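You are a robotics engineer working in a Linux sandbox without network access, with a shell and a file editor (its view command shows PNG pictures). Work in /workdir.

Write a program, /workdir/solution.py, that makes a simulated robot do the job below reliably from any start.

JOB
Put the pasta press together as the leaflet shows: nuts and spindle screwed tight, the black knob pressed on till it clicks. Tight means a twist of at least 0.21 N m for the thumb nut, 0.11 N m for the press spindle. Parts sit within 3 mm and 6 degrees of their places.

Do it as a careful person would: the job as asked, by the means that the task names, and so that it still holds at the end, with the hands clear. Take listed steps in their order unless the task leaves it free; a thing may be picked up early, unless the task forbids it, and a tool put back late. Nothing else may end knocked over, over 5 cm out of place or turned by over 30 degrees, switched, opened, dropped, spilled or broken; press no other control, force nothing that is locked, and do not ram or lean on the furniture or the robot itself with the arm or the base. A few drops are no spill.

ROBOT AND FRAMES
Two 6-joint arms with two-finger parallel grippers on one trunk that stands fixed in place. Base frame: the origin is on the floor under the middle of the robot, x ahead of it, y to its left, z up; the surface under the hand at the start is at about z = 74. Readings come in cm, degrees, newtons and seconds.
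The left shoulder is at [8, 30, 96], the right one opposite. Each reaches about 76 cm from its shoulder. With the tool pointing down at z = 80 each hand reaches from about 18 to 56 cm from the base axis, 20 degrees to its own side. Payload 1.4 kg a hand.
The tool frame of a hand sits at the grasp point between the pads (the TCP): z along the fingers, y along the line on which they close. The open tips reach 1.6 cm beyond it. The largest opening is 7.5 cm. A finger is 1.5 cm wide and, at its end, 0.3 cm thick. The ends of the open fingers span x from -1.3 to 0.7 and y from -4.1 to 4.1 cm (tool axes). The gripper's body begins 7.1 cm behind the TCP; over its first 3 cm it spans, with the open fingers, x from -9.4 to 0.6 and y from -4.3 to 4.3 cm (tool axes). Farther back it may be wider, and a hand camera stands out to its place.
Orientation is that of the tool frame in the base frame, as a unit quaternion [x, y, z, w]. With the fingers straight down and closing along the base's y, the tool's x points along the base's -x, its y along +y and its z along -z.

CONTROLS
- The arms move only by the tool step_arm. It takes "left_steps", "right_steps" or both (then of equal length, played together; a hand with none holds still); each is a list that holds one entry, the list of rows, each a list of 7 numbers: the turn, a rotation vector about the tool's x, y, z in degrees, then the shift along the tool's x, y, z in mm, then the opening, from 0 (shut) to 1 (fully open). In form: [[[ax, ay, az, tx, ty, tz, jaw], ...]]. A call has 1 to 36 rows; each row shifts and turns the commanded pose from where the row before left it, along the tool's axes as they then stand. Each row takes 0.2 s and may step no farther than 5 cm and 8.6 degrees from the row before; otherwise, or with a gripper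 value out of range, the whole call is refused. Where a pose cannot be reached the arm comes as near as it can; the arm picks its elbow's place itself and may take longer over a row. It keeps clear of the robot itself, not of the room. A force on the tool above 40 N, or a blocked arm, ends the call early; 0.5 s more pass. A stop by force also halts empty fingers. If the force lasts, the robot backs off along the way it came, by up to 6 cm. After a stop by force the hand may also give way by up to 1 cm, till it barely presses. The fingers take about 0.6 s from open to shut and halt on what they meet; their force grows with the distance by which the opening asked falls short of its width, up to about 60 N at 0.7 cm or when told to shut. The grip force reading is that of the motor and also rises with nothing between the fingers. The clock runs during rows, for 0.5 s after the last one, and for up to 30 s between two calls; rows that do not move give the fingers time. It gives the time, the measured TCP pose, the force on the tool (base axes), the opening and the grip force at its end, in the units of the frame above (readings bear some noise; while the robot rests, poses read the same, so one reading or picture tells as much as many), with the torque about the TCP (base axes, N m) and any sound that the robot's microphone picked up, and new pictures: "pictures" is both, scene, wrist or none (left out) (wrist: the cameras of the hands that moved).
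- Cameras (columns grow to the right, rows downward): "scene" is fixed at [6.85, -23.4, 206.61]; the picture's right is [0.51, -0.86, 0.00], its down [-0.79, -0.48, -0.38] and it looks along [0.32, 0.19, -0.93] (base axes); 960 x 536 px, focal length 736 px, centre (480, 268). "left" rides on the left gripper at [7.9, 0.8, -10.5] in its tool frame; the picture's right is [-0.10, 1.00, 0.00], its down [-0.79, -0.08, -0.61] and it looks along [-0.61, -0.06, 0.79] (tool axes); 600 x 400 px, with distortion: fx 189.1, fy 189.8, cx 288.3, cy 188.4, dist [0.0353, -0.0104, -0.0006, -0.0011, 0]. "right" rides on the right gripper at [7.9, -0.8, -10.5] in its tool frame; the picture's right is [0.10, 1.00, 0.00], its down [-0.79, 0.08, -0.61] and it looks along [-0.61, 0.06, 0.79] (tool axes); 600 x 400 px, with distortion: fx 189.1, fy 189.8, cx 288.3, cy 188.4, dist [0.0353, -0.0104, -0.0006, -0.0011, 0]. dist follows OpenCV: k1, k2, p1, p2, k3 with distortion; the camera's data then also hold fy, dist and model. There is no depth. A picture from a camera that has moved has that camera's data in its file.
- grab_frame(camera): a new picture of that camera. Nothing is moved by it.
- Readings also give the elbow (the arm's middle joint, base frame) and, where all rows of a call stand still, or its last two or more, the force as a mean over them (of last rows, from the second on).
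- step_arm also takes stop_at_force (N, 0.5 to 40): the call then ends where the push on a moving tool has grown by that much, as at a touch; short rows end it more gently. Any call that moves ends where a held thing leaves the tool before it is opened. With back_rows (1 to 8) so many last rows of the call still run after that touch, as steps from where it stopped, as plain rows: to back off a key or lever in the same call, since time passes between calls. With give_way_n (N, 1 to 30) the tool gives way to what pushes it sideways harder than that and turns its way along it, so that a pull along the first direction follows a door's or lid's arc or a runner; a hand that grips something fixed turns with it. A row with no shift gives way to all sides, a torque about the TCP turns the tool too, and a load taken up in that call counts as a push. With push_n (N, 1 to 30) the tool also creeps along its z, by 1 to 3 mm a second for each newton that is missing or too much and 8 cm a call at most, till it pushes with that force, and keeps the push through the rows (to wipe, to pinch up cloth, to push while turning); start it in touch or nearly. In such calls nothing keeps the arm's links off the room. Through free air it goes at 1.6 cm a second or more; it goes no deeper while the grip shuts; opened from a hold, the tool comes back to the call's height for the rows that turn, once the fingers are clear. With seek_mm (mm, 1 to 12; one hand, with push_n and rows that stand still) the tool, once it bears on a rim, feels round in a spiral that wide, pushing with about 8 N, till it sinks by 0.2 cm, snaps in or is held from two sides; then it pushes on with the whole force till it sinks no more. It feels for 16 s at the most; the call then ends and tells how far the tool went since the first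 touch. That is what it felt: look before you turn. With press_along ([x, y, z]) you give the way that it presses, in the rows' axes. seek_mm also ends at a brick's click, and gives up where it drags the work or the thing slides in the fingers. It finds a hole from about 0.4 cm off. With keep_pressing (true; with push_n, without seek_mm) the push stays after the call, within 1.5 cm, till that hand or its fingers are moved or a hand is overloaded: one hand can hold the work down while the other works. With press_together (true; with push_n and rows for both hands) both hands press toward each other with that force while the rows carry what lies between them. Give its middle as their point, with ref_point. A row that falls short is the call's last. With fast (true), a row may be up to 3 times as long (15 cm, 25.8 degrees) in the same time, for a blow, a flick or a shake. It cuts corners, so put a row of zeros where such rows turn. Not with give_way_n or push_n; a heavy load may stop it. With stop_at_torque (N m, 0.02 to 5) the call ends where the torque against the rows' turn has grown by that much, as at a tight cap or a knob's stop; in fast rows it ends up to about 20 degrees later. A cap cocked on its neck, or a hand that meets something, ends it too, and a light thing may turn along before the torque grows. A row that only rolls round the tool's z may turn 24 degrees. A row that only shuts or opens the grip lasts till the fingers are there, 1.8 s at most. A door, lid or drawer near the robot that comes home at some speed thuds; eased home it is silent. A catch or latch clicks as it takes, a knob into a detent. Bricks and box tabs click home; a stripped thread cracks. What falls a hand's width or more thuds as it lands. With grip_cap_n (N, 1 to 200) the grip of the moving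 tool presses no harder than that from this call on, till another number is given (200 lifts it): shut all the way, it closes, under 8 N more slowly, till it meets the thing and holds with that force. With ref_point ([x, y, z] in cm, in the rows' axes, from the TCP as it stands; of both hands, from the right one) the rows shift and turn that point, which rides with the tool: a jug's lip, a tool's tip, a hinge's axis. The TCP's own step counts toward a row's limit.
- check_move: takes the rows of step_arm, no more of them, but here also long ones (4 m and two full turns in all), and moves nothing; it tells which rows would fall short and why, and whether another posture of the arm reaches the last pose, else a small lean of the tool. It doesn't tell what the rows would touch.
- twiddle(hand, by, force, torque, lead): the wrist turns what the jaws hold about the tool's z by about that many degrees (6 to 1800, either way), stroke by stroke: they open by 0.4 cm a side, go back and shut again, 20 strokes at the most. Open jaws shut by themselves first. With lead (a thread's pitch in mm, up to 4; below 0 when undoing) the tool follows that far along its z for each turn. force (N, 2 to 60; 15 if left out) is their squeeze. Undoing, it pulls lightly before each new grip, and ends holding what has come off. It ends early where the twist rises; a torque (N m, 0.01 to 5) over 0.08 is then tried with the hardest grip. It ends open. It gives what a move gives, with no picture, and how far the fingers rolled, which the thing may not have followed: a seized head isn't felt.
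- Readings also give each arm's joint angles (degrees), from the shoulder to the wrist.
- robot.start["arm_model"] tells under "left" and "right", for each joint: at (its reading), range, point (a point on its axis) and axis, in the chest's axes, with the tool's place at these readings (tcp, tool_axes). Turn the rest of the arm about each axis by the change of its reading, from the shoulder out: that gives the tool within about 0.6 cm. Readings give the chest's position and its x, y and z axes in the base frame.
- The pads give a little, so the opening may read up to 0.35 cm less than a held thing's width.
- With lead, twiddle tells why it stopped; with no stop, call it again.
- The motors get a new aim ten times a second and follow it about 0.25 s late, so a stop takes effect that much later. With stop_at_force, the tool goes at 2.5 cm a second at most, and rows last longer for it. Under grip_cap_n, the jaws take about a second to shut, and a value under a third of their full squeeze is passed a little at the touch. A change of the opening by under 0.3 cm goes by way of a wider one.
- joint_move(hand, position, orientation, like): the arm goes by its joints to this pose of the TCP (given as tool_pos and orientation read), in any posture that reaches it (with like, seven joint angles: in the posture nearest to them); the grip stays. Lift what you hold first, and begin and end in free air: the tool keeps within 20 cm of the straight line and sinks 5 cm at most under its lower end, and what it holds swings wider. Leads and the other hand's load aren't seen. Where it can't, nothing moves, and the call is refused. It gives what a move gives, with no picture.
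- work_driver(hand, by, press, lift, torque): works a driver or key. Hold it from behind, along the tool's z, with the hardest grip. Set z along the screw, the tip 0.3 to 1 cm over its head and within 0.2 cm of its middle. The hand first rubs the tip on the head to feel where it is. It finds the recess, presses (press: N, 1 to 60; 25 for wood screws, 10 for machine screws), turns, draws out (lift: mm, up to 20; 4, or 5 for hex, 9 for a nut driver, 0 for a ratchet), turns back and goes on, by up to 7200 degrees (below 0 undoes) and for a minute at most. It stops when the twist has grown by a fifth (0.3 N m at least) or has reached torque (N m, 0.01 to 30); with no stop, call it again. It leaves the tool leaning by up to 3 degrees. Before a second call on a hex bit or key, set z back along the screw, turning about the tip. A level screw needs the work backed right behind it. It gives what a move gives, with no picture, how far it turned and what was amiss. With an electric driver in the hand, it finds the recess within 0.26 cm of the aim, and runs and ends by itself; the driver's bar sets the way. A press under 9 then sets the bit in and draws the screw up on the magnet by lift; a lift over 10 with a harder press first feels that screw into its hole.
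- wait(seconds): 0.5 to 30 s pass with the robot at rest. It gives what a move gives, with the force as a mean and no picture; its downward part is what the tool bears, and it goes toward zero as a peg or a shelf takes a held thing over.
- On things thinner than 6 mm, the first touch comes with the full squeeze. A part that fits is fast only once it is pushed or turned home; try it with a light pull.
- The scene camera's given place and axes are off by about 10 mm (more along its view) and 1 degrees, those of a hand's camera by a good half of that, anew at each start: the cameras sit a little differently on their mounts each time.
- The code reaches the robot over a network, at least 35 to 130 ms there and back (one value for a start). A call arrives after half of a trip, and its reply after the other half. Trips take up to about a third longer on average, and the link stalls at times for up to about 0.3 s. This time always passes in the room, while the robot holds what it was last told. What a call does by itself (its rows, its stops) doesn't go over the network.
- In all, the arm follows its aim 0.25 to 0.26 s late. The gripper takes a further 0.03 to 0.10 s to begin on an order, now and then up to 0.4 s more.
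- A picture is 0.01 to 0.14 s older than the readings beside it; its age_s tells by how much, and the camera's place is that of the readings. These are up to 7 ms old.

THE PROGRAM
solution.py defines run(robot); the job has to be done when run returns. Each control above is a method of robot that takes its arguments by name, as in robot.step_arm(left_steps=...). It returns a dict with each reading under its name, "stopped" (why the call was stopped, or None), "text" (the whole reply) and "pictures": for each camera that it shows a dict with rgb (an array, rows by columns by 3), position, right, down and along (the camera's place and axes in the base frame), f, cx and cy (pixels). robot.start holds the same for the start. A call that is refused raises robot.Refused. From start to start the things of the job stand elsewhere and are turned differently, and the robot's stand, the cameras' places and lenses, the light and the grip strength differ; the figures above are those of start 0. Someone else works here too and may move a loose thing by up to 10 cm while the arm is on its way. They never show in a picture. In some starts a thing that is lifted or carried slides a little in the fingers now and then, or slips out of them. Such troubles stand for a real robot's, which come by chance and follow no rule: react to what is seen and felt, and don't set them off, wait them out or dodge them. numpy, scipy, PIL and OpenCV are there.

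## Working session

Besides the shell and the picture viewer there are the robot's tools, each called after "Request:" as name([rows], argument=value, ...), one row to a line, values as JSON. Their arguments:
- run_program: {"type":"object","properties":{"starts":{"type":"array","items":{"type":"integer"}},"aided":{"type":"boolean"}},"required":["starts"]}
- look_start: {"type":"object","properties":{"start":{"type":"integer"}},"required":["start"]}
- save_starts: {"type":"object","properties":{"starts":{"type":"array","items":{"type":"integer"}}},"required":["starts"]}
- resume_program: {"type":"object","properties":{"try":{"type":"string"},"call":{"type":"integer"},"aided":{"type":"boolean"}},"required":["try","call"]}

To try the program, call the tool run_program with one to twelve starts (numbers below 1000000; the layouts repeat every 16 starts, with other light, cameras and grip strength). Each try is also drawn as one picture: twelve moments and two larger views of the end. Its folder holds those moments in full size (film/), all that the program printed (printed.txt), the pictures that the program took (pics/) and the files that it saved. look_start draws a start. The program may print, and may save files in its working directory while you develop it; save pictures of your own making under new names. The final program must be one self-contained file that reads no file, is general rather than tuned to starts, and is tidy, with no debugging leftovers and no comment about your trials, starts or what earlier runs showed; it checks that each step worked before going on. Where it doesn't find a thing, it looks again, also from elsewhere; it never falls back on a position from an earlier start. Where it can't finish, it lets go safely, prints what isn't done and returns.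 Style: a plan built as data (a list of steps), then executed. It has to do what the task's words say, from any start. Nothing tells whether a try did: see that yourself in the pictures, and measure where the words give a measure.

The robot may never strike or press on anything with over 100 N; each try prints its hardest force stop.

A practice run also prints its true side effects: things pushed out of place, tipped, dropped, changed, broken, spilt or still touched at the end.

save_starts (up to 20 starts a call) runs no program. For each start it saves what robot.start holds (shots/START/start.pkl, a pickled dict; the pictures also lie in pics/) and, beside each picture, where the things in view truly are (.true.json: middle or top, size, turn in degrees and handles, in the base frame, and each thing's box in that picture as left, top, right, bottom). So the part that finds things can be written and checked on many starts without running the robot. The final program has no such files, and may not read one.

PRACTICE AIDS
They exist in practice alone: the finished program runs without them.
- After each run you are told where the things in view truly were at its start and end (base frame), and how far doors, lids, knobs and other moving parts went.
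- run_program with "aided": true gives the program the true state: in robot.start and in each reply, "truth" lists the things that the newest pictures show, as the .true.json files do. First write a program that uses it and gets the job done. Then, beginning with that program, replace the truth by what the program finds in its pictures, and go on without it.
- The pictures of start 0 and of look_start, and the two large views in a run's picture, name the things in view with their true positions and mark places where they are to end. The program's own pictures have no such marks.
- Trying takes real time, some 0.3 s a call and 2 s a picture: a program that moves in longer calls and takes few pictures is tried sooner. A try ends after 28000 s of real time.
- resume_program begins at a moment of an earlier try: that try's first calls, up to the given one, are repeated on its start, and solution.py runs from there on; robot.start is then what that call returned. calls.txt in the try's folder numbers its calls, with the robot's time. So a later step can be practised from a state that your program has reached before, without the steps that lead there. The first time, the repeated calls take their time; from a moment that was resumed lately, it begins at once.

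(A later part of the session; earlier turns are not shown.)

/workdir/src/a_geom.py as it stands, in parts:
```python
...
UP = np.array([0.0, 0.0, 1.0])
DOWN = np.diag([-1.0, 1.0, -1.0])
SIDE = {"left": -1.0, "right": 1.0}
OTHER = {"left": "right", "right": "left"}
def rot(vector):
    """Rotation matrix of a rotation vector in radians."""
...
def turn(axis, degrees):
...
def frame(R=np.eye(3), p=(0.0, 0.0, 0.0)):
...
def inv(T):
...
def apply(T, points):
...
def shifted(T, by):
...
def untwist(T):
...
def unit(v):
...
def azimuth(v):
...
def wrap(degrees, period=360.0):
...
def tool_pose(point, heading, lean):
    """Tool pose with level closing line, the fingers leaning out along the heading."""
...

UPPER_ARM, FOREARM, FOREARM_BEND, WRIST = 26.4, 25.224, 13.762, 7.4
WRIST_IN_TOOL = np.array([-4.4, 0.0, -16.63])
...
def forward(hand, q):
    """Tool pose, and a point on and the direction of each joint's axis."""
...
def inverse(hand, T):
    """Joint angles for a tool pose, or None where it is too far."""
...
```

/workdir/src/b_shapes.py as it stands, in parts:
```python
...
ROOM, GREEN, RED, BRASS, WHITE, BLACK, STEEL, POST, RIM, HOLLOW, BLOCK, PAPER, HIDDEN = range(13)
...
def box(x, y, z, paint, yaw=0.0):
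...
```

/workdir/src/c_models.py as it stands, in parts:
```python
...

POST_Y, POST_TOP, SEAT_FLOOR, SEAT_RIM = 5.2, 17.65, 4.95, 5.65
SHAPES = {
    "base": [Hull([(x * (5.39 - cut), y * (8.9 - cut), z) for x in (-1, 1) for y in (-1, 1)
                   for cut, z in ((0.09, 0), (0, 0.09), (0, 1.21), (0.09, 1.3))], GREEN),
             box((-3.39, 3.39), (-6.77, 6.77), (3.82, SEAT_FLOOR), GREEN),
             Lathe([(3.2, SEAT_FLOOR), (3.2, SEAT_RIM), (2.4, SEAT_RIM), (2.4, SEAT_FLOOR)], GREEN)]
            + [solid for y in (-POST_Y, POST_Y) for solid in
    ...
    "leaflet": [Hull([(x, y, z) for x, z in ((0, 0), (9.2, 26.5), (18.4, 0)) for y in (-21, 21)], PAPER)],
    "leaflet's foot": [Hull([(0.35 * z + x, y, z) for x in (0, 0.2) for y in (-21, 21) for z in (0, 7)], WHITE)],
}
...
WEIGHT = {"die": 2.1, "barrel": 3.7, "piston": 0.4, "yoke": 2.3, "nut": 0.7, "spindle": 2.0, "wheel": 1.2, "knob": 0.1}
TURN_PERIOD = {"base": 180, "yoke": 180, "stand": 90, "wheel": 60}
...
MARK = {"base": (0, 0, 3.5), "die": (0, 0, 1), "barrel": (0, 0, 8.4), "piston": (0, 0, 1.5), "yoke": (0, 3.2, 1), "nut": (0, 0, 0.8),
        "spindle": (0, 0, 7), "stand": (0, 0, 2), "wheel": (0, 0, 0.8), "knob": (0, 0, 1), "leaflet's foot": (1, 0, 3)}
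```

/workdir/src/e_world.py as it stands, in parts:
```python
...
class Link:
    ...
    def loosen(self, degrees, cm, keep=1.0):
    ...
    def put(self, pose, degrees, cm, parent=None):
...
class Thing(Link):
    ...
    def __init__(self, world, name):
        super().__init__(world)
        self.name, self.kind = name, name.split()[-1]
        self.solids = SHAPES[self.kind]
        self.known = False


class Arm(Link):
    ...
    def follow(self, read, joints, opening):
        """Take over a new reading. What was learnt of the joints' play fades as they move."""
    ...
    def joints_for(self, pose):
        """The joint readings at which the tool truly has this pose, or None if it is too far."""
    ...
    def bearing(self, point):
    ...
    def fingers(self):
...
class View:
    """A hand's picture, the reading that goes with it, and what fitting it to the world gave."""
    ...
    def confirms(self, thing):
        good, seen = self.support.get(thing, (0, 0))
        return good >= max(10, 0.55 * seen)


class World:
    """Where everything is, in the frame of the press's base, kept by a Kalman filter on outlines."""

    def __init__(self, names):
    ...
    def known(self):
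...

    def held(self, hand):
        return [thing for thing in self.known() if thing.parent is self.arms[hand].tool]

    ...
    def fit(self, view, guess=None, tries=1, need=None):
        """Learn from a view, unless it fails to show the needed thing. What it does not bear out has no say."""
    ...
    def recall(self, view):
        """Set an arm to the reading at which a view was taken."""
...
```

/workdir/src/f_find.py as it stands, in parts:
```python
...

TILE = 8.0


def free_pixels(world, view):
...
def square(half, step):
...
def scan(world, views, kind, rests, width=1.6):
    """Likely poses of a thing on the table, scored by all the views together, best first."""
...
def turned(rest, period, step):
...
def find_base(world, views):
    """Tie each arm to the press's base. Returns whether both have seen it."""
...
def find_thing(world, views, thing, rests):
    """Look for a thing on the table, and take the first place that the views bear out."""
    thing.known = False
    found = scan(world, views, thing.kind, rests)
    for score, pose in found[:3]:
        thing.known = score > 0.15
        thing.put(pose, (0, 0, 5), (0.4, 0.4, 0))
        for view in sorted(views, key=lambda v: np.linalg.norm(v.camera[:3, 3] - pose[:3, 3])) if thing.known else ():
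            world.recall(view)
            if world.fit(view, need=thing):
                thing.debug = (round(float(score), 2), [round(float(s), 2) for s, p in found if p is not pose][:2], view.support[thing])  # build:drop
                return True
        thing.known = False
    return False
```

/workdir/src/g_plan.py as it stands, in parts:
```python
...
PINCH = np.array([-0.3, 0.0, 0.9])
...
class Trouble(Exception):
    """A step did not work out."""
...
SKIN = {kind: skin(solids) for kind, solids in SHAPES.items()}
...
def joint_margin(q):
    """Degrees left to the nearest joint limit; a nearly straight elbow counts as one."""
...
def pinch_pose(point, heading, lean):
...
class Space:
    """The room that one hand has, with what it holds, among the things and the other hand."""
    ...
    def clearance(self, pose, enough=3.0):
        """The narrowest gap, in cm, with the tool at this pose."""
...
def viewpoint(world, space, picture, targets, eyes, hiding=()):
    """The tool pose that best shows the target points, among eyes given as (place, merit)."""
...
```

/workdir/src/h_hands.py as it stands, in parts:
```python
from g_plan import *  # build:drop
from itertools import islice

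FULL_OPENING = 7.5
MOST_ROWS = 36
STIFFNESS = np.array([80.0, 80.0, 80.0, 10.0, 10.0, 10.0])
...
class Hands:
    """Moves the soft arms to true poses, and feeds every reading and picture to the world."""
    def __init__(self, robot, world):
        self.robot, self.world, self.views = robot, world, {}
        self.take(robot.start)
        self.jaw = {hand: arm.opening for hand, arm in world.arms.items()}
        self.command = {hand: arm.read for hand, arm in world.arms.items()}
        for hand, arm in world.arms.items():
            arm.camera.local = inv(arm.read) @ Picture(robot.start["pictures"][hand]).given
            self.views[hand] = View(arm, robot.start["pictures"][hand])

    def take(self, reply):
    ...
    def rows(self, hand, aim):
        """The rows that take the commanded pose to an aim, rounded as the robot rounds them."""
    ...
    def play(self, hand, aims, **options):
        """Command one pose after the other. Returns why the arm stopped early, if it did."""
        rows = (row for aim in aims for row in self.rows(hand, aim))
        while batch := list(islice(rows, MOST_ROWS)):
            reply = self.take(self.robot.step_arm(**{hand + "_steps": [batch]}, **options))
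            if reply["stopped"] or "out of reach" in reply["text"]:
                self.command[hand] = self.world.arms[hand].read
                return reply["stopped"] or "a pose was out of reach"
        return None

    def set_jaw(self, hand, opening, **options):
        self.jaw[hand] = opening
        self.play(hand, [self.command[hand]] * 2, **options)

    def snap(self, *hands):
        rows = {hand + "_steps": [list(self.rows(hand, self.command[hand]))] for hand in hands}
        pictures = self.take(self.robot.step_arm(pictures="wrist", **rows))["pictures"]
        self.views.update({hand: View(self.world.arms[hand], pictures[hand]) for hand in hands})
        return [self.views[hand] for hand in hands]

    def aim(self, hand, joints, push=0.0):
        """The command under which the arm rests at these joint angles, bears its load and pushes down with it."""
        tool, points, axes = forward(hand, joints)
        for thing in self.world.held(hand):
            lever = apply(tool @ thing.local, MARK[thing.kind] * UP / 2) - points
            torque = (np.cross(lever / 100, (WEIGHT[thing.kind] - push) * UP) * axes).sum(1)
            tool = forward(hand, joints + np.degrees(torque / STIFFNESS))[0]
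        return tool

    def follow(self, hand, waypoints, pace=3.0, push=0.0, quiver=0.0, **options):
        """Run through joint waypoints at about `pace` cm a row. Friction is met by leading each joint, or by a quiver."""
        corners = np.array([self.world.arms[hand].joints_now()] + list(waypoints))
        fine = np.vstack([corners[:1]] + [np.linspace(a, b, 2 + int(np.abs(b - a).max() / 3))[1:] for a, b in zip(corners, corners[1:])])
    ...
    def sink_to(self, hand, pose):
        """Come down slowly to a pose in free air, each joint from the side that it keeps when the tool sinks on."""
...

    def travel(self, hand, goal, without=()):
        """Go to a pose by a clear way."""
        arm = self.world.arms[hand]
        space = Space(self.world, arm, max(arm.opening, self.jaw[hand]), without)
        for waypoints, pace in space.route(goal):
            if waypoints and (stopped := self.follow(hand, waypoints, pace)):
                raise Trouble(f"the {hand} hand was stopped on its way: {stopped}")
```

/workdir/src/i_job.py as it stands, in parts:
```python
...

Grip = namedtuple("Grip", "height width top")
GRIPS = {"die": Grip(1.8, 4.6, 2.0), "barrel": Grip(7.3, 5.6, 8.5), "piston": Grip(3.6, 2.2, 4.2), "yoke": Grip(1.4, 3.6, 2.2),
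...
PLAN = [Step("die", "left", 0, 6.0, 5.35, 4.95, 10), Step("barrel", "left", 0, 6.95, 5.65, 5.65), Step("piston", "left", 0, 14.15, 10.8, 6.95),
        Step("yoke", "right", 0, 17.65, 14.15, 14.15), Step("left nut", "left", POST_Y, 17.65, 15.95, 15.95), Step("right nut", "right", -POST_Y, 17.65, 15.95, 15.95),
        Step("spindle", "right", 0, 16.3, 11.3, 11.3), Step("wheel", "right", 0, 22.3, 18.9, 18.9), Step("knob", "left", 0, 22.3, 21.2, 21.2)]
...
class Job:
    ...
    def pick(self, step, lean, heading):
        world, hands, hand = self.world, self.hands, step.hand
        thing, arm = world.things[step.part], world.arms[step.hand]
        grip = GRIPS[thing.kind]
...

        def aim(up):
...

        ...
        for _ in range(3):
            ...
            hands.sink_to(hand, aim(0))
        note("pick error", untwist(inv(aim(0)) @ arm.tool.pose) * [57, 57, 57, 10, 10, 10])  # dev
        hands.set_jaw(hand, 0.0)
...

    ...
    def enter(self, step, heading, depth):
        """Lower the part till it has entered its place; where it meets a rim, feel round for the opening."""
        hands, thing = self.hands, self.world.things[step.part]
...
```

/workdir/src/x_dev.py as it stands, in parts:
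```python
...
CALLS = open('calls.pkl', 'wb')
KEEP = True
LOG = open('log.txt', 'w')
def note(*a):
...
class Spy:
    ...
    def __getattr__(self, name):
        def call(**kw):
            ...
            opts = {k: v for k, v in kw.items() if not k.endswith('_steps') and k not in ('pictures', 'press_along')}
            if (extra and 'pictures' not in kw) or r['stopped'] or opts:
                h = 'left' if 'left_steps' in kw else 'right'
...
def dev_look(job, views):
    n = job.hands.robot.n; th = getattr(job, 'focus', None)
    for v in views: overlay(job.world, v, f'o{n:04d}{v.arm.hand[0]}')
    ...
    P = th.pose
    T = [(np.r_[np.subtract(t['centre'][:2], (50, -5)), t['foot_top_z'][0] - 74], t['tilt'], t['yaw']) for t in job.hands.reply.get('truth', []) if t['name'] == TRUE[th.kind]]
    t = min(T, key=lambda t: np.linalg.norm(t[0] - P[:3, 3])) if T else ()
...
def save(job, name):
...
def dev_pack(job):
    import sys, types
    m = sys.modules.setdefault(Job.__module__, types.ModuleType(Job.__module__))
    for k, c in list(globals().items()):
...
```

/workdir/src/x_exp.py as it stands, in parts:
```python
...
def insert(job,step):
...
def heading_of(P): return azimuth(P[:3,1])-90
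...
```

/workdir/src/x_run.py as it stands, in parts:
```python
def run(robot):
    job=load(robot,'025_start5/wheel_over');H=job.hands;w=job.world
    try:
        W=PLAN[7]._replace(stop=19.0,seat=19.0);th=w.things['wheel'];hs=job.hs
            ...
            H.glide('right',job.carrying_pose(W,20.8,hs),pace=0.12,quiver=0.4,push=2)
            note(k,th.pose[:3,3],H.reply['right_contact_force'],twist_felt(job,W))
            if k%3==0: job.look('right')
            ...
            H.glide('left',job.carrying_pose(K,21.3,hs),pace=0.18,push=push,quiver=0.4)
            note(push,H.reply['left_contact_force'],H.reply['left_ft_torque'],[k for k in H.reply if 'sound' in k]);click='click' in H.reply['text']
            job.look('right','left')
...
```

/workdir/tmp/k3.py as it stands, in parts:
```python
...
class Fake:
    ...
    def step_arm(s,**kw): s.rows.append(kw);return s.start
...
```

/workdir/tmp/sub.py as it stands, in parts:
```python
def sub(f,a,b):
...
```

View /workdir/tmp/a.png

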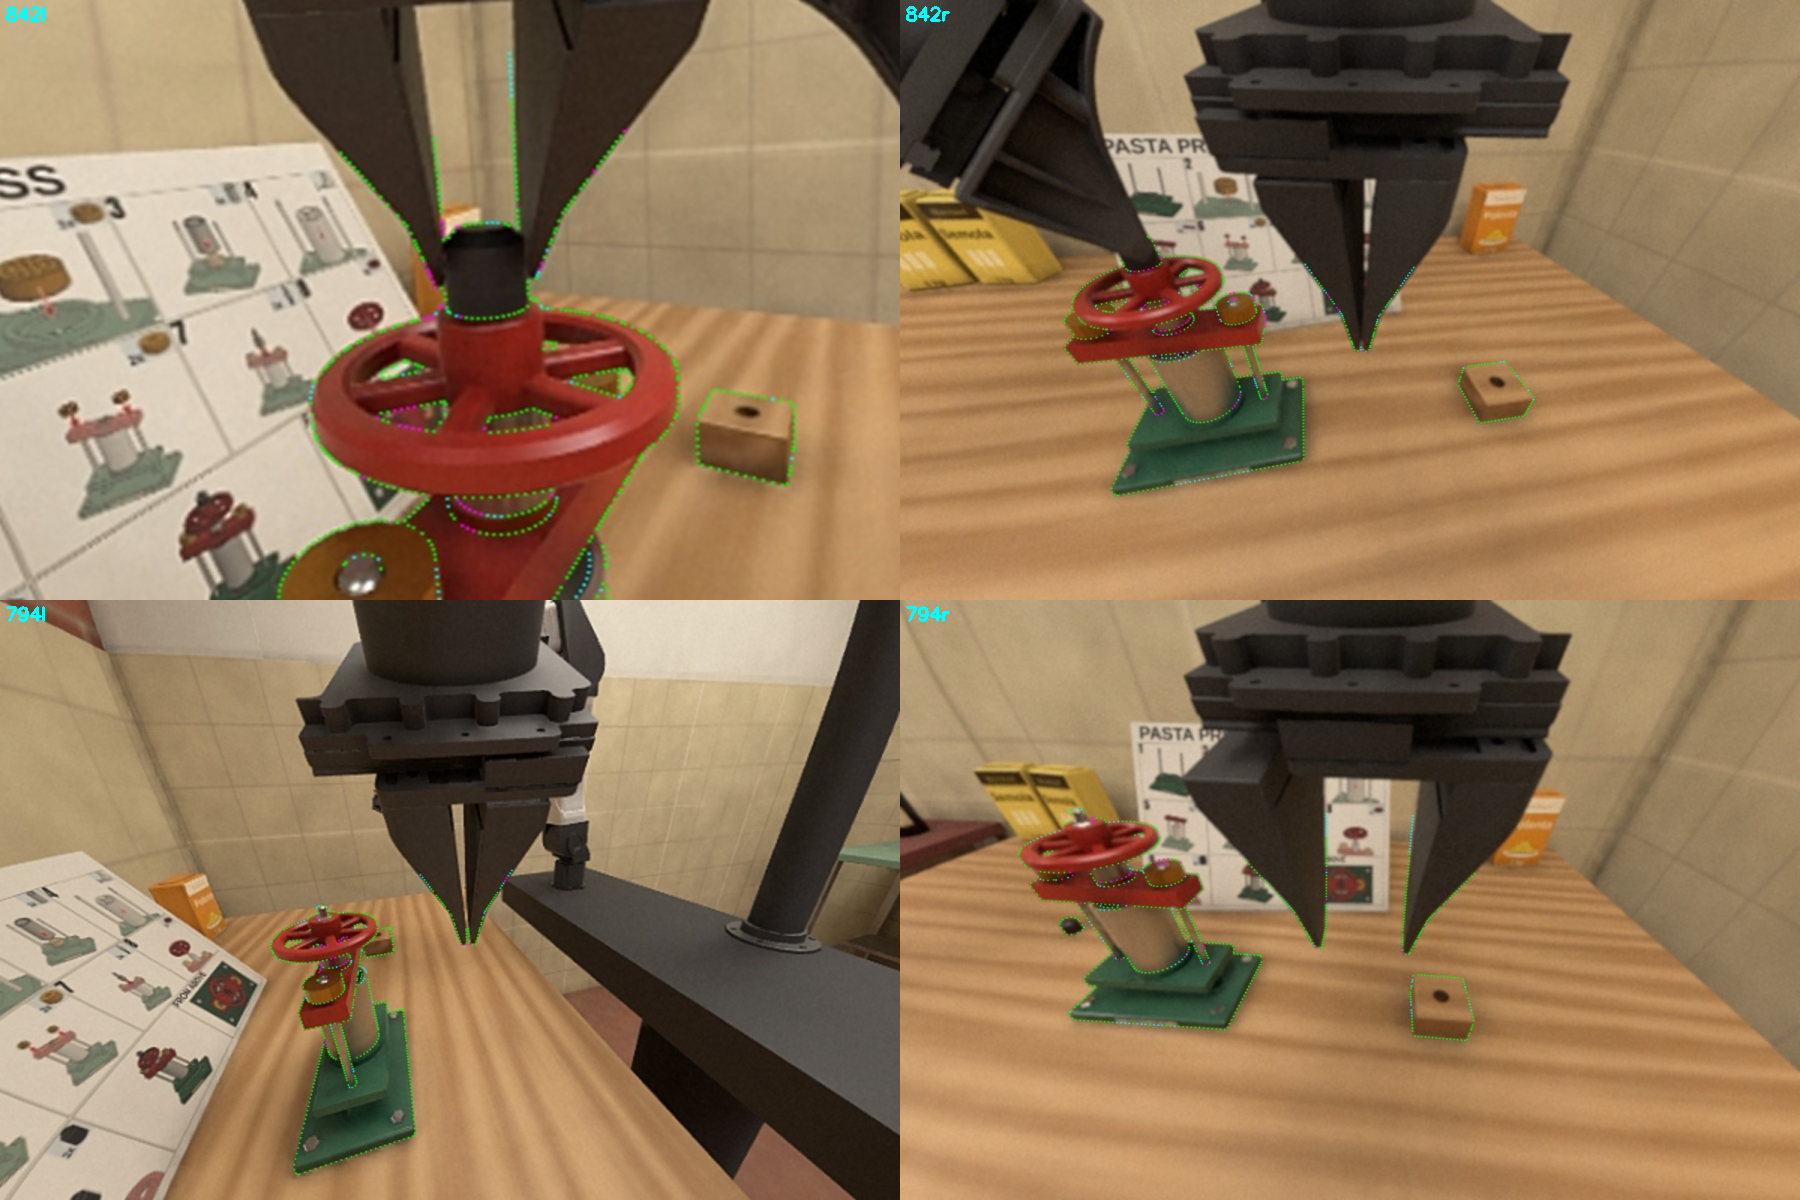

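```bash
cd /workdir && mkdir -p old && mv src/i_job.py src/x_exp.py src/x_collect.py src/x_fric.py src/x_grip.py old/ && cp src/x_dev.py src/x_run.py old/ && cat > src/i_eyes.py <<'EOF'
from h_hands import *  # build:drop

# Places for the left hand, mirrored for the right one: position, heading and lean.
LOOKOUTS = [((32, 23, 96), -12, 0), ((44, 17, 95.5), -15, 18), ((44, 28, 95), 5, 15)]
FURTHER_LOOKOUTS = [((57, 26, 97), -30, 15), ((50, 38, 96), 10, 10), ((35, 36, 96), 10, -5), ((34, 15, 98), -35, -5)]
REST = ((36, 30, 96), 0, 15)


def station(hand, position, heading, lean):
    x, y, z = position
    return tool_pose((x, -SIDE[hand] * y - 3, z), -SIDE[hand] * heading, lean)


class Eyes:
    """Finds the things with the hands' cameras and keeps track of them."""

    def __init__(self, hands):
        self.hands, self.world = hands, hands.world

    def survey(self, shift):
        """Find the base, the leaflet and the parts, from high above them all."""
        world, hands = self.world, self.hands
        views = list(hands.views.values())
        for lookout in LOOKOUTS:
            for hand in SIDE:
                hands.follow(hand, [inverse(hand, shifted(station(hand, *lookout), shift))])
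                hands.jaw[hand] = max(hands.jaw[hand] - 3.5, NEARLY_SHUT)
            views += hands.snap(*SIDE)
        found = find_base(world, views[:2] + views[4:6]) or find_base(world, views)
        hands.take(hands.reply)
        if not found:
            raise Trouble("the base of the press is not in sight")
        self.refit(views)
        for score, pose in scan(world, views[2:6], "leaflet's foot", turned(np.eye(4), 60, 3), 2.0)[:1]:
            world.things["leaflet"].known = score > 0.4
            world.things["leaflet"].put(pose, 0, 0)
        self.find_missing(views)

    def refit(self, views):
        for view in views:
            self.world.recall(view)
            self.world.fit(view)
        self.hands.take(self.hands.reply)

    def missing(self):
        return [thing for thing in self.world.loose() if not thing.known]

    def find_missing(self, views):
        things = self.world.things
        for thing in self.missing():
            upright = frame(p=STAND_FLOOR * UP * (thing.kind == "spindle"))
            if find_thing(self.world, views, thing, turned(upright, TURN_PERIOD.get(thing.kind, 0), 8)) and thing.kind == "spindle":
                things["stand"].known = True
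                things["stand"].put(frame(p=thing.pose[:3, 3] * [1, 1, 0]), (0, 0, 10), (0.2, 0.2, 0))
            note("  find", thing.kind, thing.known, thing.pose[:3, 3], getattr(thing, "debug", ""))  # dev
        left, right = things["left nut"], things["right nut"]
        if right.known and not left.mounted and (not left.known or left.pose[1, 3] < right.pose[1, 3]):
            things.update({"left nut": right, "right nut": left})
        self.refit(views)

    def search(self):
        """Go over the table for the parts whose places are not known, from more and more sides."""
        views = []
        for lookouts in (LOOKOUTS, FURTHER_LOOKOUTS):
            if not self.missing():
                return
            for hand in SIDE:
                self.park(hand)
                self.hands.jaw[hand] = NEARLY_SHUT
            for lookout in lookouts:
                for hand in SIDE:
                    with suppress(Trouble):
                        self.hands.travel(hand, shifted(self.world.trunk.pose @ station(hand, *lookout), self.world.random.uniform(-1, 1, 3)))
                views += self.look(*SIDE)
            self.find_missing(views)

    def look(self, *hands):
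        """Take new pictures and learn from them."""
        for thing in self.world.known():
            if thing.parent is not None:
                thing.loosen(0.7, 0.06)
            elif thing.kind in WEIGHT:
                thing.loosen((0, 0, 0.5), np.array([1, 1, 0]) * (0.02 if thing.mounted else 0.04))
        views = self.hands.snap(*hands)
        for view in views:
            self.world.fit(view)
            for thing in self.world.held(view.arm.hand):
                if not view.confirms(thing):
                    thing.loosen(8.0, 0.5)
                    self.world.fit(view, tries=5, need=thing)
                    note("  SLID?", view.support[thing])  # dev
        dev_look(self, views)  # dev
        return views

    def check_around(self, hand, thing):
        """See that a part and its neighbours still are where they were."""
        view, = self.look(hand)
        for other in self.world.loose():
            if other.known and np.linalg.norm(other.pose[:3, 3] - thing.pose[:3, 3]) < 25:
                other.known = view.confirms(other) if other is thing else not view.refutes(other)
                if not other.known:
                    raise Trouble(f"the {other.kind} is not seen where it was")

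    def observe(self, hand, middle, kind, work):
        """Place a hand to watch, from the side, what the other one does at a point in the given poses."""
        corners = box(*zip(SKIN[kind].min(0) - 1, SKIN[kind].max(0) + 1), ROOM).corners
        targets = np.vstack([middle + corners, [(0, 0, 6), (-5, -8, 1), (-5, 8, 1)]])
        eyes = [(middle + turn("z", a) @ [-r, 0, up], abs(np.sin(np.radians(a - heading_of(work[0])))) - r / 15)
                for a in SIDE[hand] * np.arange(0, 91, 15) for r, up in ((17, 7), (21, 8), (25, 9), (29, 9), (34, 9))]
        self.hands.jaw[hand] = NEARLY_SHUT
        space = Space(self.world, self.world.arms[hand], 0, other_poses=work + [self.world.arms[OTHER[hand]].tool.pose])
        self.hands.travel(hand, viewpoint(self.world, space, self.hands.views[hand].picture, targets, eyes))

    def inspect(self, hand, point):
        """Place a hand to look steeply down on a point."""
        eyes = [(point + turn("z", a) @ [-r, 0, up], -r / 8 - up / 30)
                for a in SIDE[hand] * np.array([0, 30, 60]) for r in (3, 6, 9) for up in (16, 19, 23)]
        space = Space(self.world, self.world.arms[hand], self.hands.jaw[hand])
        self.hands.travel(hand, viewpoint(self.world, space, self.hands.views[hand].picture, point + square(1, 1), eyes))

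    def park(self, hand):
        rest = self.world.trunk.pose @ station(hand, *REST)
        if np.linalg.norm(rest[:3, 3] - self.world.arms[hand].tool.pose[:3, 3]) > 2:
            self.hands.travel(hand, rest)
EOF
cat > src/j_tasks.py <<'EOF'
from i_eyes import *  # build:drop
from collections import namedtuple

# Where a part is pinched above its foot, its width there, and the height that the fingers have to pass.
Grip = namedtuple("Grip", "height width top")
GRIPS = {"die": Grip(1.8, 4.6, 2.0), "barrel": Grip(7.3, 5.6, 8.5), "piston": Grip(3.6, 2.2, 4.2),
         "yoke": Grip(1.4, 3.6, 2.2), "nut": Grip(1.4, 3.0, 1.6), "spindle": Grip(6.6, 2.8, 8.0),
         "wheel": Grip(2.1, 2.9, 2.3), "knob": Grip(1.4, 2.2, 2.1)}


class Task:
    """The work of one step. `do` raises Trouble where something fails, and may then be called again."""

    def __init__(self, eyes, step):
        self.eyes, self.hands, self.world = eyes, eyes.hands, eyes.world
        self.part, self.spec, self.hand = step.part, step.spec, None

    @property
    def thing(self):
        return self.world.things[self.part]

    @property
    def grip(self):
        return GRIPS[self.thing.kind]

    @property
    def arm(self):
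        return self.world.arms[self.hand]

    @property
    def height(self):
        return self.thing.pose[2, 3]

    def spot(self, z):
        return np.array([0.0, self.spec.y, z])

    def glide(self, *poses, **options):
        return self.hands.glide(self.hand, *poses, **options)

    def look(self):
        return self.eyes.look(OTHER[self.hand], self.hand)

    def shut(self):
        """Shut the fingers and see that the part is between them."""
        self.hands.set_jaw(self.hand, 0.0)
        if not -0.55 < self.arm.opening - self.grip.width < 0.3:
            note("  opening", self.arm.opening)  # dev
            self.hands.set_jaw(self.hand, self.grip.width + 1.2)
            raise Trouble(f"the fingers missed the {self.part}")

    def twist_felt(self):
        """The torque with which the part resists a clockwise turn about its axis, in N m."""
        force, torque = (self.hands.reply[self.hand + name] for name in ("_contact_force", "_ft_torque"))
        return torque[2] + np.cross((self.arm.tool.pose[:3, 3] - self.spot(0)) / 100, force)[2]

    def abandon(self):
        """Leave nothing in the fingers."""


class Survey(Task):
    shift = np.zeros(3)

    def do(self):
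        shift, self.shift = self.shift, self.world.random.uniform((-4, -3, 0), (2, 3, 4))
        self.eyes.survey(shift)


class StandClear(Task):
    def do(self):
        for hand in SIDE:
            if self.world.arms[hand].tied:
                self.eyes.park(hand)


class SetDown(Task):
    """Picks a part up and lowers it into its place."""
    heading, offset, origin = 0.0, np.zeros(3), None

    def do(self):
        if self.thing.parent is None:
            if self.origin is not None and self.rests_in_place():
                return
            self.eyes.search()
            if not self.thing.known:
                raise Trouble(f"the {self.part} is nowhere in sight")
            self.pick()
        self.carry()
        for _ in range(3):
            self.steer(self.spec.entry + 0.5)
            if self.enter(0.65):
                break
        else:
            raise Trouble(f"the {self.part} does not go in")
        self.lower()
        self.release()
        if not self.rests_in_place():
            raise Trouble(f"the {self.part} does not rest in its place")

    def placing_headings(self, bearing):
        if self.spec.stop < POST_TOP - 6:
            return [0]
        return [-90, 90] if self.thing.kind == "yoke" else bearing + np.arange(-70, 71, 10)

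    def grips(self, hand):
        """The ways in which a hand can take and place the part: cost, hand, lean and the two headings."""
        thing, grip, spec, arm = self.thing, self.grip, self.spec, self.world.arms[hand]

        def best(point, headings, lean, space, rise):
            options = []
            for heading in headings:
                poses = [pinch_pose(point + up * UP, heading, lean) for up in (0, rise / 2, rise)]
                margin = min(joint_margin(arm.joints_for(pose)) for pose in poses)
                if margin > 2 and (gap := min(space.clearance(pose) for pose in poses)) > -0.28:
                    options.append((0.7 / (gap + 0.3) + 10 / margin + abs(wrap(heading - arm.bearing(point))) / 200, heading))
            return min(options, default=(np.inf, 0))

        here, there = apply(thing.pose, grip.height * UP), self.spot(spec.stop + grip.height)
        headings = heading_of(thing.pose) + np.array([-90, 90]) if thing.kind == "yoke" else arm.bearing(here) + np.arange(-80, 81, 5)
        wide, narrow = (Space(self.world, arm, opening, [thing], []) for opening in (self.gape(), grip.width + 0.6))
        for lean in range(15, 56, 5):
            place = best(there, self.placing_headings(arm.bearing(there)), lean + spec.tip, narrow, spec.entry - spec.stop + 2.5)
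            if place[0] < np.inf and (pick := best(here, headings, lean, wide, 4))[0] < np.inf:
                yield pick[0] + place[0] + lean / 40, hand, lean, pick[1], place[1]

    def over_its_place(self):
        return np.linalg.norm((self.thing.pose[:3, 3] - self.spot(0))[:2]) < 1.5 and self.height > 3

    def gape(self):
        return min(self.grip.width + (0.9 if self.over_its_place() else 2.0), FULL_OPENING)

    def pick(self):
        hands, thing, grip = self.hands, self.thing, self.grip
        nearer = "left" if thing.pose[1, 3] > 0 else "right"
        options = list(self.grips(nearer))
        if not options or min(options)[0] > 5:
            options += self.grips(OTHER[nearer])
        if not options:
            thing.known = False
            raise Trouble(f"no hand has room to take the {self.part}")
        _, self.hand, lean, heading, self.heading = min(options)
        note("  grip", *min(options))  # dev
        yaw, above = heading_of(thing.pose), grip.top - grip.height

        def aim(up):
            veer = wrap(heading_of(thing.pose) - yaw) if thing.kind == "yoke" else 0
            return pinch_pose(apply(thing.pose, grip.height * UP) + up * UP, heading + veer, lean)

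        self.eyes.park(OTHER[self.hand])
        hands.jaw[self.hand] = self.gape()
        hands.travel(self.hand, aim(above + 3.5))
        for up in (above + 1.6, 0):
            self.eyes.check_around(self.hand, thing)
            self.glide(aim(up), pace=0.4)
        for _ in range(2):
            self.eyes.look(self.hand)
            if np.linalg.norm(aim(0)[:3, 3] - self.arm.tool.pose[:3, 3]) < 0.16:
                break
            hands.sink_to(self.hand, aim(0))
        note("  pick error", untwist(inv(aim(0)) @ self.arm.tool.pose) * [57, 57, 57, 10, 10, 10])  # dev
        self.shut()
        self.origin = self.arm.tool.pose
        hands.hold(self.hand, thing)
        self.glide(shifted(self.origin, (4.5 if thing.kind == "spindle" else 3) * UP), pace=0.6)
        self.eyes.look(self.hand)

    def carrying_pose(self, z, turned_by=0.0):
        """The tool pose that holds the part upright over its place, with its foot at this height."""
        local, level = self.thing.local, turn("z", self.heading + turned_by) @ DOWN
        axis = level @ local[:3, 2]
        R = turn("y", -self.spec.tip) @ rot(unit(np.cross(axis, UP)) * np.arccos(np.clip(axis[2], -1, 1))) @ level
        if self.thing.kind == "yoke":
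            R = turn("z", -wrap(azimuth(R @ local[:3, 0]), 180)) @ R
        return frame(R, self.spot(z) + self.offset - R @ local[:3, 3])

    def work_poses(self):
        return [self.carrying_pose(z) for z in (self.spec.stop, self.spec.entry + 3)]

    def draw_out(self):
        if self.over_its_place() and self.height < self.spec.entry + 1:
            self.glide(shifted(self.arm.tool.pose, (self.spec.entry + 1.5 - self.height) * UP), pace=0.3, quiver=0.4)

    def carry(self):
        self.draw_out()
        self.offset = np.zeros(3)
        self.eyes.observe(OTHER[self.hand], self.spot(self.spec.entry), self.thing.kind, self.work_poses())
        self.hands.travel(self.hand, self.carrying_pose(self.spec.entry + 1.7))
        self.thing.loosen(3.0, 0.25)

    def steer(self, z):
        """Bring the part to a height over its place, watched by both hands' cameras."""

        def there(within):
            miss = self.spot(z) - self.thing.pose[:3, 3]
            return np.linalg.norm(miss[:2]) < within and abs(miss[2]) < 0.3

        for within in (0.06, 0.06, 0.08, 0.1, 0.12):
            self.look()
            if there(within):
                return
            for _ in range(3):
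                self.hands.sink_to(self.hand, self.carrying_pose(z))
                if there(0.05):
                    break

    def enter(self, depth):
        """Lower the part till it has entered its place; where it meets a rim, feel round for the opening."""
        inside, rim = (self.carrying_pose(self.spec.entry - d) for d in (depth, 0))
        spiral = [shifted(rim, turn("z", a) @ [0.08 + a / 3600, 0, 0]) for a in range(0, 1081, 45)]

        def entered():
            note("  enter", self.thing.pose[:3, 3], self.hands.reply[self.hand + "_contact_force"])  # dev
            return self.height < self.spec.entry - depth / 2

        self.glide(inside, pace=0.18)
        if not entered():
            self.glide(inside, pace=0.18, push=1.0, quiver=0.4)
        if not entered():
            self.glide(shifted(rim, 0.2 * UP), rim, pace=0.18)
            self.glide(*spiral, rim, inside, pace=0.12, push=3.0, quiver=0.5)
        self.look()
        return entered() and np.linalg.norm((self.spot(0) - self.thing.pose[:3, 3])[:2]) < 0.45

    def trim(self):
        """Lean the command against the part's offset from the axis."""
        self.offset = np.clip(self.offset + 0.5 * (self.spot(0) - self.thing.pose[:3, 3]) * [1, 1, 0], -0.4, 0.4)

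    def lower(self):
        for push in (0, 2, 4, 6):
            self.glide(self.carrying_pose(self.spec.stop), pace=0.25, push=push, quiver=0.4 + push / 15)
            self.look()
            if self.height < self.spec.stop + 0.25:
                return
        raise Trouble(f"the {self.part} sticks on its way down")

    def release(self):
        self.glide(self.arm.tool.pose, push=WEIGHT[self.thing.kind], quiver=0.4)
        self.thing.put(self.thing.pose, 2.0, 0.15)
        self.hands.set_jaw(self.hand, self.arm.opening + 0.9)
        self.glide(shifted(self.arm.tool.pose, 3 * UP))

    def rests_in_place(self):
        """Whether the cameras show the part on its seat. If it is caught higher up, that is where it is known to be."""
        thing, spec = self.thing, self.spec
        level = turn("z", heading_of(thing.pose))
        for from_above in (False, True)[thing.kind == "piston":]:
            thing.known = True
            thing.put(frame(level, self.spot(spec.seat)), 2.0, 0.15)
            if from_above:
                self.eyes.inspect(self.hand, self.spot(spec.seat + self.grip.top))
            views = self.look()
            seen = thing.pose
            if (any(view.confirms(thing) for view in views) and seen[2, 2] > np.cos(np.radians(4))
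                    and np.linalg.norm(seen[:3, 3] - self.spot(spec.seat)) < 0.27):
                thing.put(frame(turn("z", heading_of(seen)), [*seen[:2, 3], spec.seat]), (0, 0, 0.5), 0.03)
                thing.mounted = True
                return True
        find_among(self.world, views[-1], thing, [frame(level, self.spot(z)) for z in np.arange(spec.seat, spec.entry + 0.6, 0.5)])
        return False

    def abandon(self):
        """Put the part back where it was taken from."""
        if self.thing.parent is not None:
            if not (self.over_its_place() and self.height < self.spec.entry - 0.3):
                self.draw_out()
                self.hands.travel(self.hand, shifted(self.origin, 4.5 * UP))
                self.glide(self.origin, pace=0.25, quiver=0.4)
            self.release()


class KeyOn(SetDown):
    """Sets the wheel on the spindle, turned so that the hexagon takes it."""
    HEXAGON_TOP, PLAY = 21.35, 7.0

    def placing_headings(self, bearing):
        return [bearing + 35]

    def work_poses(self):
        return [self.carrying_pose(z, by) for by in (0, -40, -80) for z in (self.spec.stop, self.spec.entry + 3)]

    def lower(self):
        for by in range(0, -73, -4):
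            self.trim()
            self.glide(self.carrying_pose(self.HEXAGON_TOP - 0.7, by), pace=0.12, push=1.5, quiver=0.4)
            note("  key", by, self.thing.pose[:3, 3])  # dev
            if self.height < self.HEXAGON_TOP - 0.45:
                break
        else:
            raise Trouble("the wheel does not slip over the hexagon")
        self.heading += by
        self.offset = np.zeros(3)
        try:
            super().lower()
            self.centre()
        finally:
            self.heading -= by

    def centre(self):
        """Turn on till the hexagon's flanks bear, and back to the middle of the play."""
        for by in range(-2, -21, -2):
            self.glide(self.carrying_pose(self.spec.stop, by), pace=0.25)
            dev_key(self, by)  # dev
            if self.twist_felt() > 0.25:
                break
        self.glide(self.carrying_pose(self.spec.stop, wrap(heading_of(self.arm.tool.pose) - self.heading) + self.PLAY), pace=0.25)


class PressOn(SetDown):
    """Presses the knob on till it clicks."""

    def pick(self):
        super().pick()
        self.hands.heard = ""

    def lower(self):
        for push in (3, 6, 10, 14, 18):
            self.trim()
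            self.glide(self.carrying_pose(self.spec.stop), pace=0.18, push=push, quiver=0.4)
            if push >= 10 and re.search("snap|click", self.hands.heard):
                return
        raise Trouble("the knob does not click")


class RunDown(Task):
    """Turns a part down its thread, stroke by stroke, to just above its seat."""
    LEAN, STROKE, SHORT_OF_SEAT = 40, 120, 0.035

    def do(self):
        self.hand = self.spec.hand
        first, last = self.sweep()
        self.approach(first, last)
        for count in range(1, 31):
            self.shut()
            try:
                self.stroke(last)
            finally:
                self.glide(self.arm.tool.pose)
                self.hands.set_jaw(self.hand, self.grip.width + 1.2)
            self.glide(*map(self.holding_pose, np.linspace(first + wrap(heading_of(self.arm.tool.pose) - first), first, 12)))
            if count % 3 == 1 or self.gap() < self.spec.pitch:
                self.watch()
            self.glide(self.holding_pose(first), pace=0.2)
            if self.finished():
                self.glide(self.holding_pose(first, 3))
                return
        raise Trouble(f"the {self.part} does not come to its seat")

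    def gap(self):
        return self.height - self.spec.seat

    def finished(self):
        return self.gap() < self.SHORT_OF_SEAT + 0.01

    def holding_pose(self, heading, up=0.0):
        return pinch_pose(self.thing.pose[:3, 3] + (self.grip.height + up) * UP, heading, self.LEAN)

    def sweep(self):
        """The headings between which the hand can swing round the part."""
        space = Space(self.world, self.arm, self.grip.width + 1.2, [self.thing], [])

        def end(way):
            heading = self.arm.bearing(self.spot(0))
            for _ in range(self.STROKE // 10):
                poses = [self.holding_pose(heading + 5 * way, up) for up in (-self.gap(), 0, 3)]
                if any(joint_margin(self.arm.joints_for(pose)) < 4 or space.clearance(pose) < 0.05 for pose in poses):
                    break
                heading += 5 * way
            return heading

        note("  sweep", end(1), end(-1))  # dev
        return end(1), end(-1)

    def approach(self, first, last):
        work = [self.holding_pose(heading, up) for heading in np.linspace(first, last, 6) for up in (0, 3)]
        self.eyes.observe(OTHER[self.hand], self.spot(POST_TOP), self.thing.kind, work)
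        self.hands.jaw[self.hand] = self.grip.width + 1.6
        self.hands.travel(self.hand, self.holding_pose(first, 3))
        for up in (1, 0):
            self.watch()
            self.glide(self.holding_pose(first, up), pace=0.3)

    def watch(self):
        """See how far down the thread the part has come."""
        if not any(view.confirms(self.thing) for view in self.look()):
            self.thing.loosen(0, (0.05, 0.05, 0.3))
            self.look()

    def free_turn(self):
        """The degrees by which the part can turn before it comes near its seat."""
        return (self.gap() - self.SHORT_OF_SEAT) / self.spec.pitch * 360

    def swing(self, degrees):
        """Carry the gripped part clockwise round its axis. Returns the torque with which it then resists."""
        start, axis, pitch = self.arm.tool.pose, frame(p=self.thing.pose[:3, 3]), self.spec.pitch
        poses = [axis @ frame(turn("z", -a), -pitch * a / 360 * UP) @ inv(axis) @ start
                 for a in np.linspace(0, degrees, 2 + int(abs(degrees) / 10))[1:]]
        self.glide(*poses, pace=0.6, push=1.0, stop_at_torque=0.7)
        turns = wrap(heading_of(start) - heading_of(self.arm.tool.pose)) / 360
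        self.thing.local = shifted(self.thing.local, -pitch * turns * UP)
        self.thing.loosen(0, (0, 0, 0.6 * pitch * abs(turns)))
        return self.twist_felt()

    def stroke(self, last):
        degrees = min(wrap(heading_of(self.arm.tool.pose) - last), max(self.free_turn(), 0))
        self.hands.drag[self.hand].append(self.swing(degrees))


class Tighten(RunDown):
    """Turns a part down its thread till the twist on its seat is well above what is asked."""
    NIBBLE, MARGIN, tight = 5.0, 0.11, False

    def finished(self):
        return self.tight

    def stroke(self, last):
        drag, firm = self.hands.drag[self.hand], 0
        felt = []  # dev
        for _ in range(50):
            left = wrap(heading_of(self.arm.tool.pose) - last)
            if firm == 2 or left < (0 if firm else self.NIBBLE):
                break
            torque = self.swing(self.NIBBLE if firm else max(self.NIBBLE, min(left, self.free_turn())))
            felt.append(torque)  # dev
            firm = firm + 1 if torque - np.median(drag) > self.spec.twist + self.MARGIN else 0
            if self.free_turn() > 90:
                drag.append(torque)
        note("  stroke", self.height, np.median(drag), np.array(felt))  # dev
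        if firm == 2 and self.gap() > 0.2:
            self.swing(-min(60, self.STROKE - left))
            raise Trouble(f"the {self.part} binds above its seat")
        self.tight = firm == 2
EOF
cat > src/k_run.py <<'EOF'
from j_tasks import *  # build:drop

# Heights are those of a part's foot above the table: where it meets its place, where it is let go, and where it rests.
Place = namedtuple("Place", "y entry stop seat tip", defaults=[0])
Thread = namedtuple("Thread", "hand y seat pitch twist")
Step = namedtuple("Step", "words task part spec", defaults=[None, None])

LEFT_POST = Thread("left", POST_Y, seat=16.0, pitch=0.125, twist=0.21)
RIGHT_POST = Thread("right", -POST_Y, seat=16.0, pitch=0.125, twist=0.21)
BUSH = Thread("right", 0, seat=11.42, pitch=0.2, twist=0.11)

# The yoke rocks on the barrel, so neither nut is tightened before both are down.
PLAN = [
    Step("find the base and the parts", Survey),
    Step("lay the die in the base", SetDown, "die", Place(0, entry=6.0, stop=5.35, seat=4.97, tip=10)),
    Step("stand the barrel over the die", SetDown, "barrel", Place(0, entry=6.95, stop=5.65, seat=5.7)),
    Step("put the piston in the barrel", SetDown, "piston", Place(0, entry=14.15, stop=10.8, seat=7.0)),
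    Step("slide the yoke over the posts", SetDown, "yoke", Place(0, entry=POST_TOP, stop=14.15, seat=14.2)),
    Step("set the left nut on its post", SetDown, "left nut", Place(POST_Y, entry=POST_TOP, stop=16.6, seat=16.73)),
    Step("run the left nut down", RunDown, "left nut", LEFT_POST),
    Step("set the right nut on its post", SetDown, "right nut", Place(-POST_Y, entry=POST_TOP, stop=16.6, seat=16.73)),
    Step("tighten the right nut", Tighten, "right nut", RIGHT_POST),
    Step("tighten the left nut", Tighten, "left nut", LEFT_POST),
    Step("try the right nut again", Tighten, "right nut", RIGHT_POST),
    Step("set the spindle in the yoke", SetDown, "spindle", Place(0, entry=16.35, stop=12.5, seat=12.58)),
    Step("tighten the spindle", Tighten, "spindle", BUSH),
    Step("put the wheel on the spindle", KeyOn, "wheel", Place(0, entry=22.4, stop=18.9, seat=19.0)),
    Step("press the knob on", PressOn, "knob", Place(0, entry=22.4, stop=21.3, seat=21.4)),
    Step("take the hands away", StandClear),
]
THINGS = ["base", "leaflet", "yoke", "wheel", "die", "piston", "barrel", "spindle", "stand", "knob", "left nut", "right nut"]
ATTEMPTS = 6


def accomplish(task, words):
    for _ in range(ATTEMPTS):
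        try:
            task.do()
            return True
        except Trouble as trouble:
            print(f"Trouble in the step '{words}': {trouble}.")
            note("TROUBLE", trouble)  # dev
    return False


def run(robot):
    eyes = Eyes(Hands(robot, World(THINGS)))
    for index, step in enumerate(PLAN):
        task = step.task(eyes, step)
        if not accomplish(task, step.words):
            for retreat in (task.abandon, StandClear(eyes, step).do):
                with suppress(Trouble):
                    retreat()
            print("Not done: " + "; ".join(later.words for later in PLAN[index:]) + ".")
            return
    print("The pasta press is put together.")
EOF
python - <<'EOF'
import sys;sys.path.insert(0,'tmp')
from sub import sub
sub('a_geom.py','''UPPER_ARM, FOREARM''','''def heading_of(pose):
    return azimuth(pose[:3, 1]) - 90


UPPER_ARM, FOREARM''')
sub('c_models.py','POST_Y, POST_TOP, SEAT_FLOOR, SEAT_RIM = 5.2, 17.65, 4.95, 5.65','POST_Y, POST_TOP, SEAT_FLOOR, SEAT_RIM, STAND_FLOOR = 5.2, 17.65, 4.95, 5.65, 0.8')
sub('e_world.py','''        self.name, self.kind = name, name.split()[-1]
        self.solids = SHAPES[self.kind]
        self.known = False
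''','''        self.kind = name.split()[-1]
        self.solids = SHAPES[self.kind]
        self.known = self.mounted = False
''')
sub('e_world.py','''        return good >= max(10, 0.55 * seen)
''','''        return good >= max(10, 0.55 * seen)

    def refutes(self, thing):
        good, seen = self.support.get(thing, (0, 0))
        return seen >= 30 and good < 0.25 * seen
''')
sub('e_world.py','''    def held(self, hand):''','''    def loose(self):
        return [thing for thing in self.things.values() if thing.kind in WEIGHT and not thing.mounted and thing.parent is None]

    def held(self, hand):''')
sub('f_find.py','''        thing.known = score > 0.15
''','''        thing.known = score > LEAST_SCORE.get(thing.kind, 0.33)
''')
sub('f_find.py','''TILE = 8.0
''','''TILE = 8.0
LEAST_SCORE = {"barrel": 0.3, "spindle": 0.21}
''')
sub('f_find.py','''view.support[thing])  # build:drop''','''view.support[thing])  # dev''')
sub('h_hands.py','''from itertools import islice

FULL_OPENING = 7.5
''','''import re
from contextlib import suppress
from itertools import islice

FULL_OPENING, NEARLY_SHUT = 7.5, 0.2
''')
sub('h_hands.py','''        self.robot, self.world, self.views = robot, world, {}
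''','''        self.robot, self.world, self.views, self.gripped, self.heard = robot, world, {}, {}, ""
        self.drag = {hand: [0.08] for hand in SIDE}
''')
sub('h_hands.py','''        rows = (row for aim in aims for row in self.rows(hand, aim))
        while batch := list(islice(rows, MOST_ROWS)):
            reply = self.take(self.robot.step_arm(**{hand + "_steps": [batch]}, **options))
            if reply["stopped"] or "out of reach" in reply["text"]:
                self.command[hand] = self.world.arms[hand].read
                return reply["stopped"] or "a pose was out of reach"
        return None
''','''        rows = (row for aim in aims for row in self.rows(hand, aim))
        while batch := list(islice(rows, MOST_ROWS)):
            if stopped := self.send({hand: batch}, **options):
                return stopped
        return None

    def send(self, rows, **options):
        """One call of the robot, with rows for one hand or both. Returns why it ended early, if it did."""
        try:
            reply = self.take(self.robot.step_arm(**{hand + "_steps": [rows[hand]] for hand in rows}, **options))
        except self.robot.Refused as refusal:
            self.command.update({hand: self.world.arms[hand].read for hand in rows})
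            raise Trouble(f"a move was refused: {refusal}") from refusal
        self.heard += " ".join(re.findall("heard: .*", reply["text"]))
        stopped = reply["stopped"] or ("a pose was out of reach" if "out of reach" in reply["text"] else None)
        if stopped:
            self.command.update({hand: self.world.arms[hand].read for hand in rows})
        for hand, arm in self.world.arms.items():
            for thing in self.world.held(hand):
                if arm.opening < 0.4 * self.gripped[hand]:
                    thing.put(thing.pose, 0, 0)
                    thing.known = False
                    raise Trouble(f"the {thing.kind} slipped out of the fingers")
        return stopped

    def hold(self, hand, thing):
        arm = self.world.arms[hand]
        thing.put(thing.pose, 2.0, 0.15, arm.tool)
        self.gripped[hand] = arm.opening
''')
sub('h_hands.py','''        rows = {hand + "_steps": [list(self.rows(hand, self.command[hand]))] for hand in hands}
        pictures = self.take(self.robot.step_arm(pictures="wrist", **rows))["pictures"]
        self.views.update({hand: View(self.world.arms[hand], pictures[hand]) for hand in hands})
''','''        self.send({hand: list(self.rows(hand, self.command[hand])) for hand in hands}, pictures="wrist")
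        self.views.update({hand: View(self.world.arms[hand], self.reply["pictures"][hand]) for hand in hands})
''')
sub('h_hands.py','''        for thing in self.world.held(hand):
            lever = apply(tool @ thing.local, MARK[thing.kind] * UP / 2) - points
            torque = (np.cross(lever / 100, (WEIGHT[thing.kind] - push) * UP) * axes).sum(1)
            tool = forward(hand, joints + np.degrees(torque / STIFFNESS))[0]
        return tool
''','''        middle, lift = PINCH, -push
        for thing in self.world.held(hand):
            middle, lift = apply(thing.local, MARK[thing.kind] * UP / 2), WEIGHT[thing.kind] - push
        torque = (np.cross((apply(tool, middle) - points) / 100, lift * UP) * axes).sum(1)
        return forward(hand, joints + np.degrees(torque / STIFFNESS))[0]
''')
sub('h_hands.py','''    def travel(self, hand, goal, without=()):''','''    def travel(self, hand, goal):''')
sub('h_hands.py','''self.jaw[hand]), without)''','''self.jaw[hand]))''')
s=open('src/x_dev.py').read()
s=s.replace("sys.modules.setdefault(Job.__module__, types.ModuleType(Job.__module__))","sys.modules.setdefault(Eyes.__module__, types.ModuleType(Eyes.__module__))")
s=s.replace("np.subtract(t['centre'][:2], (50, -5))","np.subtract(t['centre'][:2], (50, -5 * round(job.world.trunk.pose[1, 3] / 5 + 50 * job.world.trunk.pose[1, 0] / 5)))")
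s=s.replace("if (extra and 'pictures' not in kw) or r['stopped'] or opts:","if (extra and 'pictures' not in kw) or r['stopped'] or 'heard' in r['text']:")
s=s.replace("KEEP = True","KEEP = False")
s+='''def dev_key(task, by):
    tw = task.twist_felt(); task.hands.snap(task.hand)
    note('  play', by, tw, heading_of(task.arm.tool.pose), [(t['name'], t['yaw']) for t in task.hands.reply.get('truth', []) if t['name'] in ('hand wheel', 'press spindle')])
def dev_run(eyes, first=0, last=99):
    for index, step in list(enumerate(PLAN))[first:last]:
        task = step.task(eyes, step); note('==', index, step.words)
        eyes.part = step.part
        ok = accomplish(task, step.words)
        save(eyes, f's{index + 1}' if ok else 'failed')
        if not ok:
            for retreat in (task.abandon, StandClear(eyes, step).do):
                with suppress(Trouble):
                    retreat()
            print('FAILED', step.words); return
    print('done')
'''
s=s.replace("th = getattr(job, 'focus', None)","th = job.world.things.get(getattr(job, 'part', None))")
open('src/x_dev.py','w').write(s)
open('src/x_run.py','w').write('''def run(robot):
    dev_run(Eyes(Hands(Spy(robot), World(THINGS))))
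''')
EOF
python build.py src/x_dev.py src/x_run.py; df -h /workdir | tail -1; du -sh runs
```

```text
/dev/vda        252G  2.7G   79G   4% /
1.3G	runs
```

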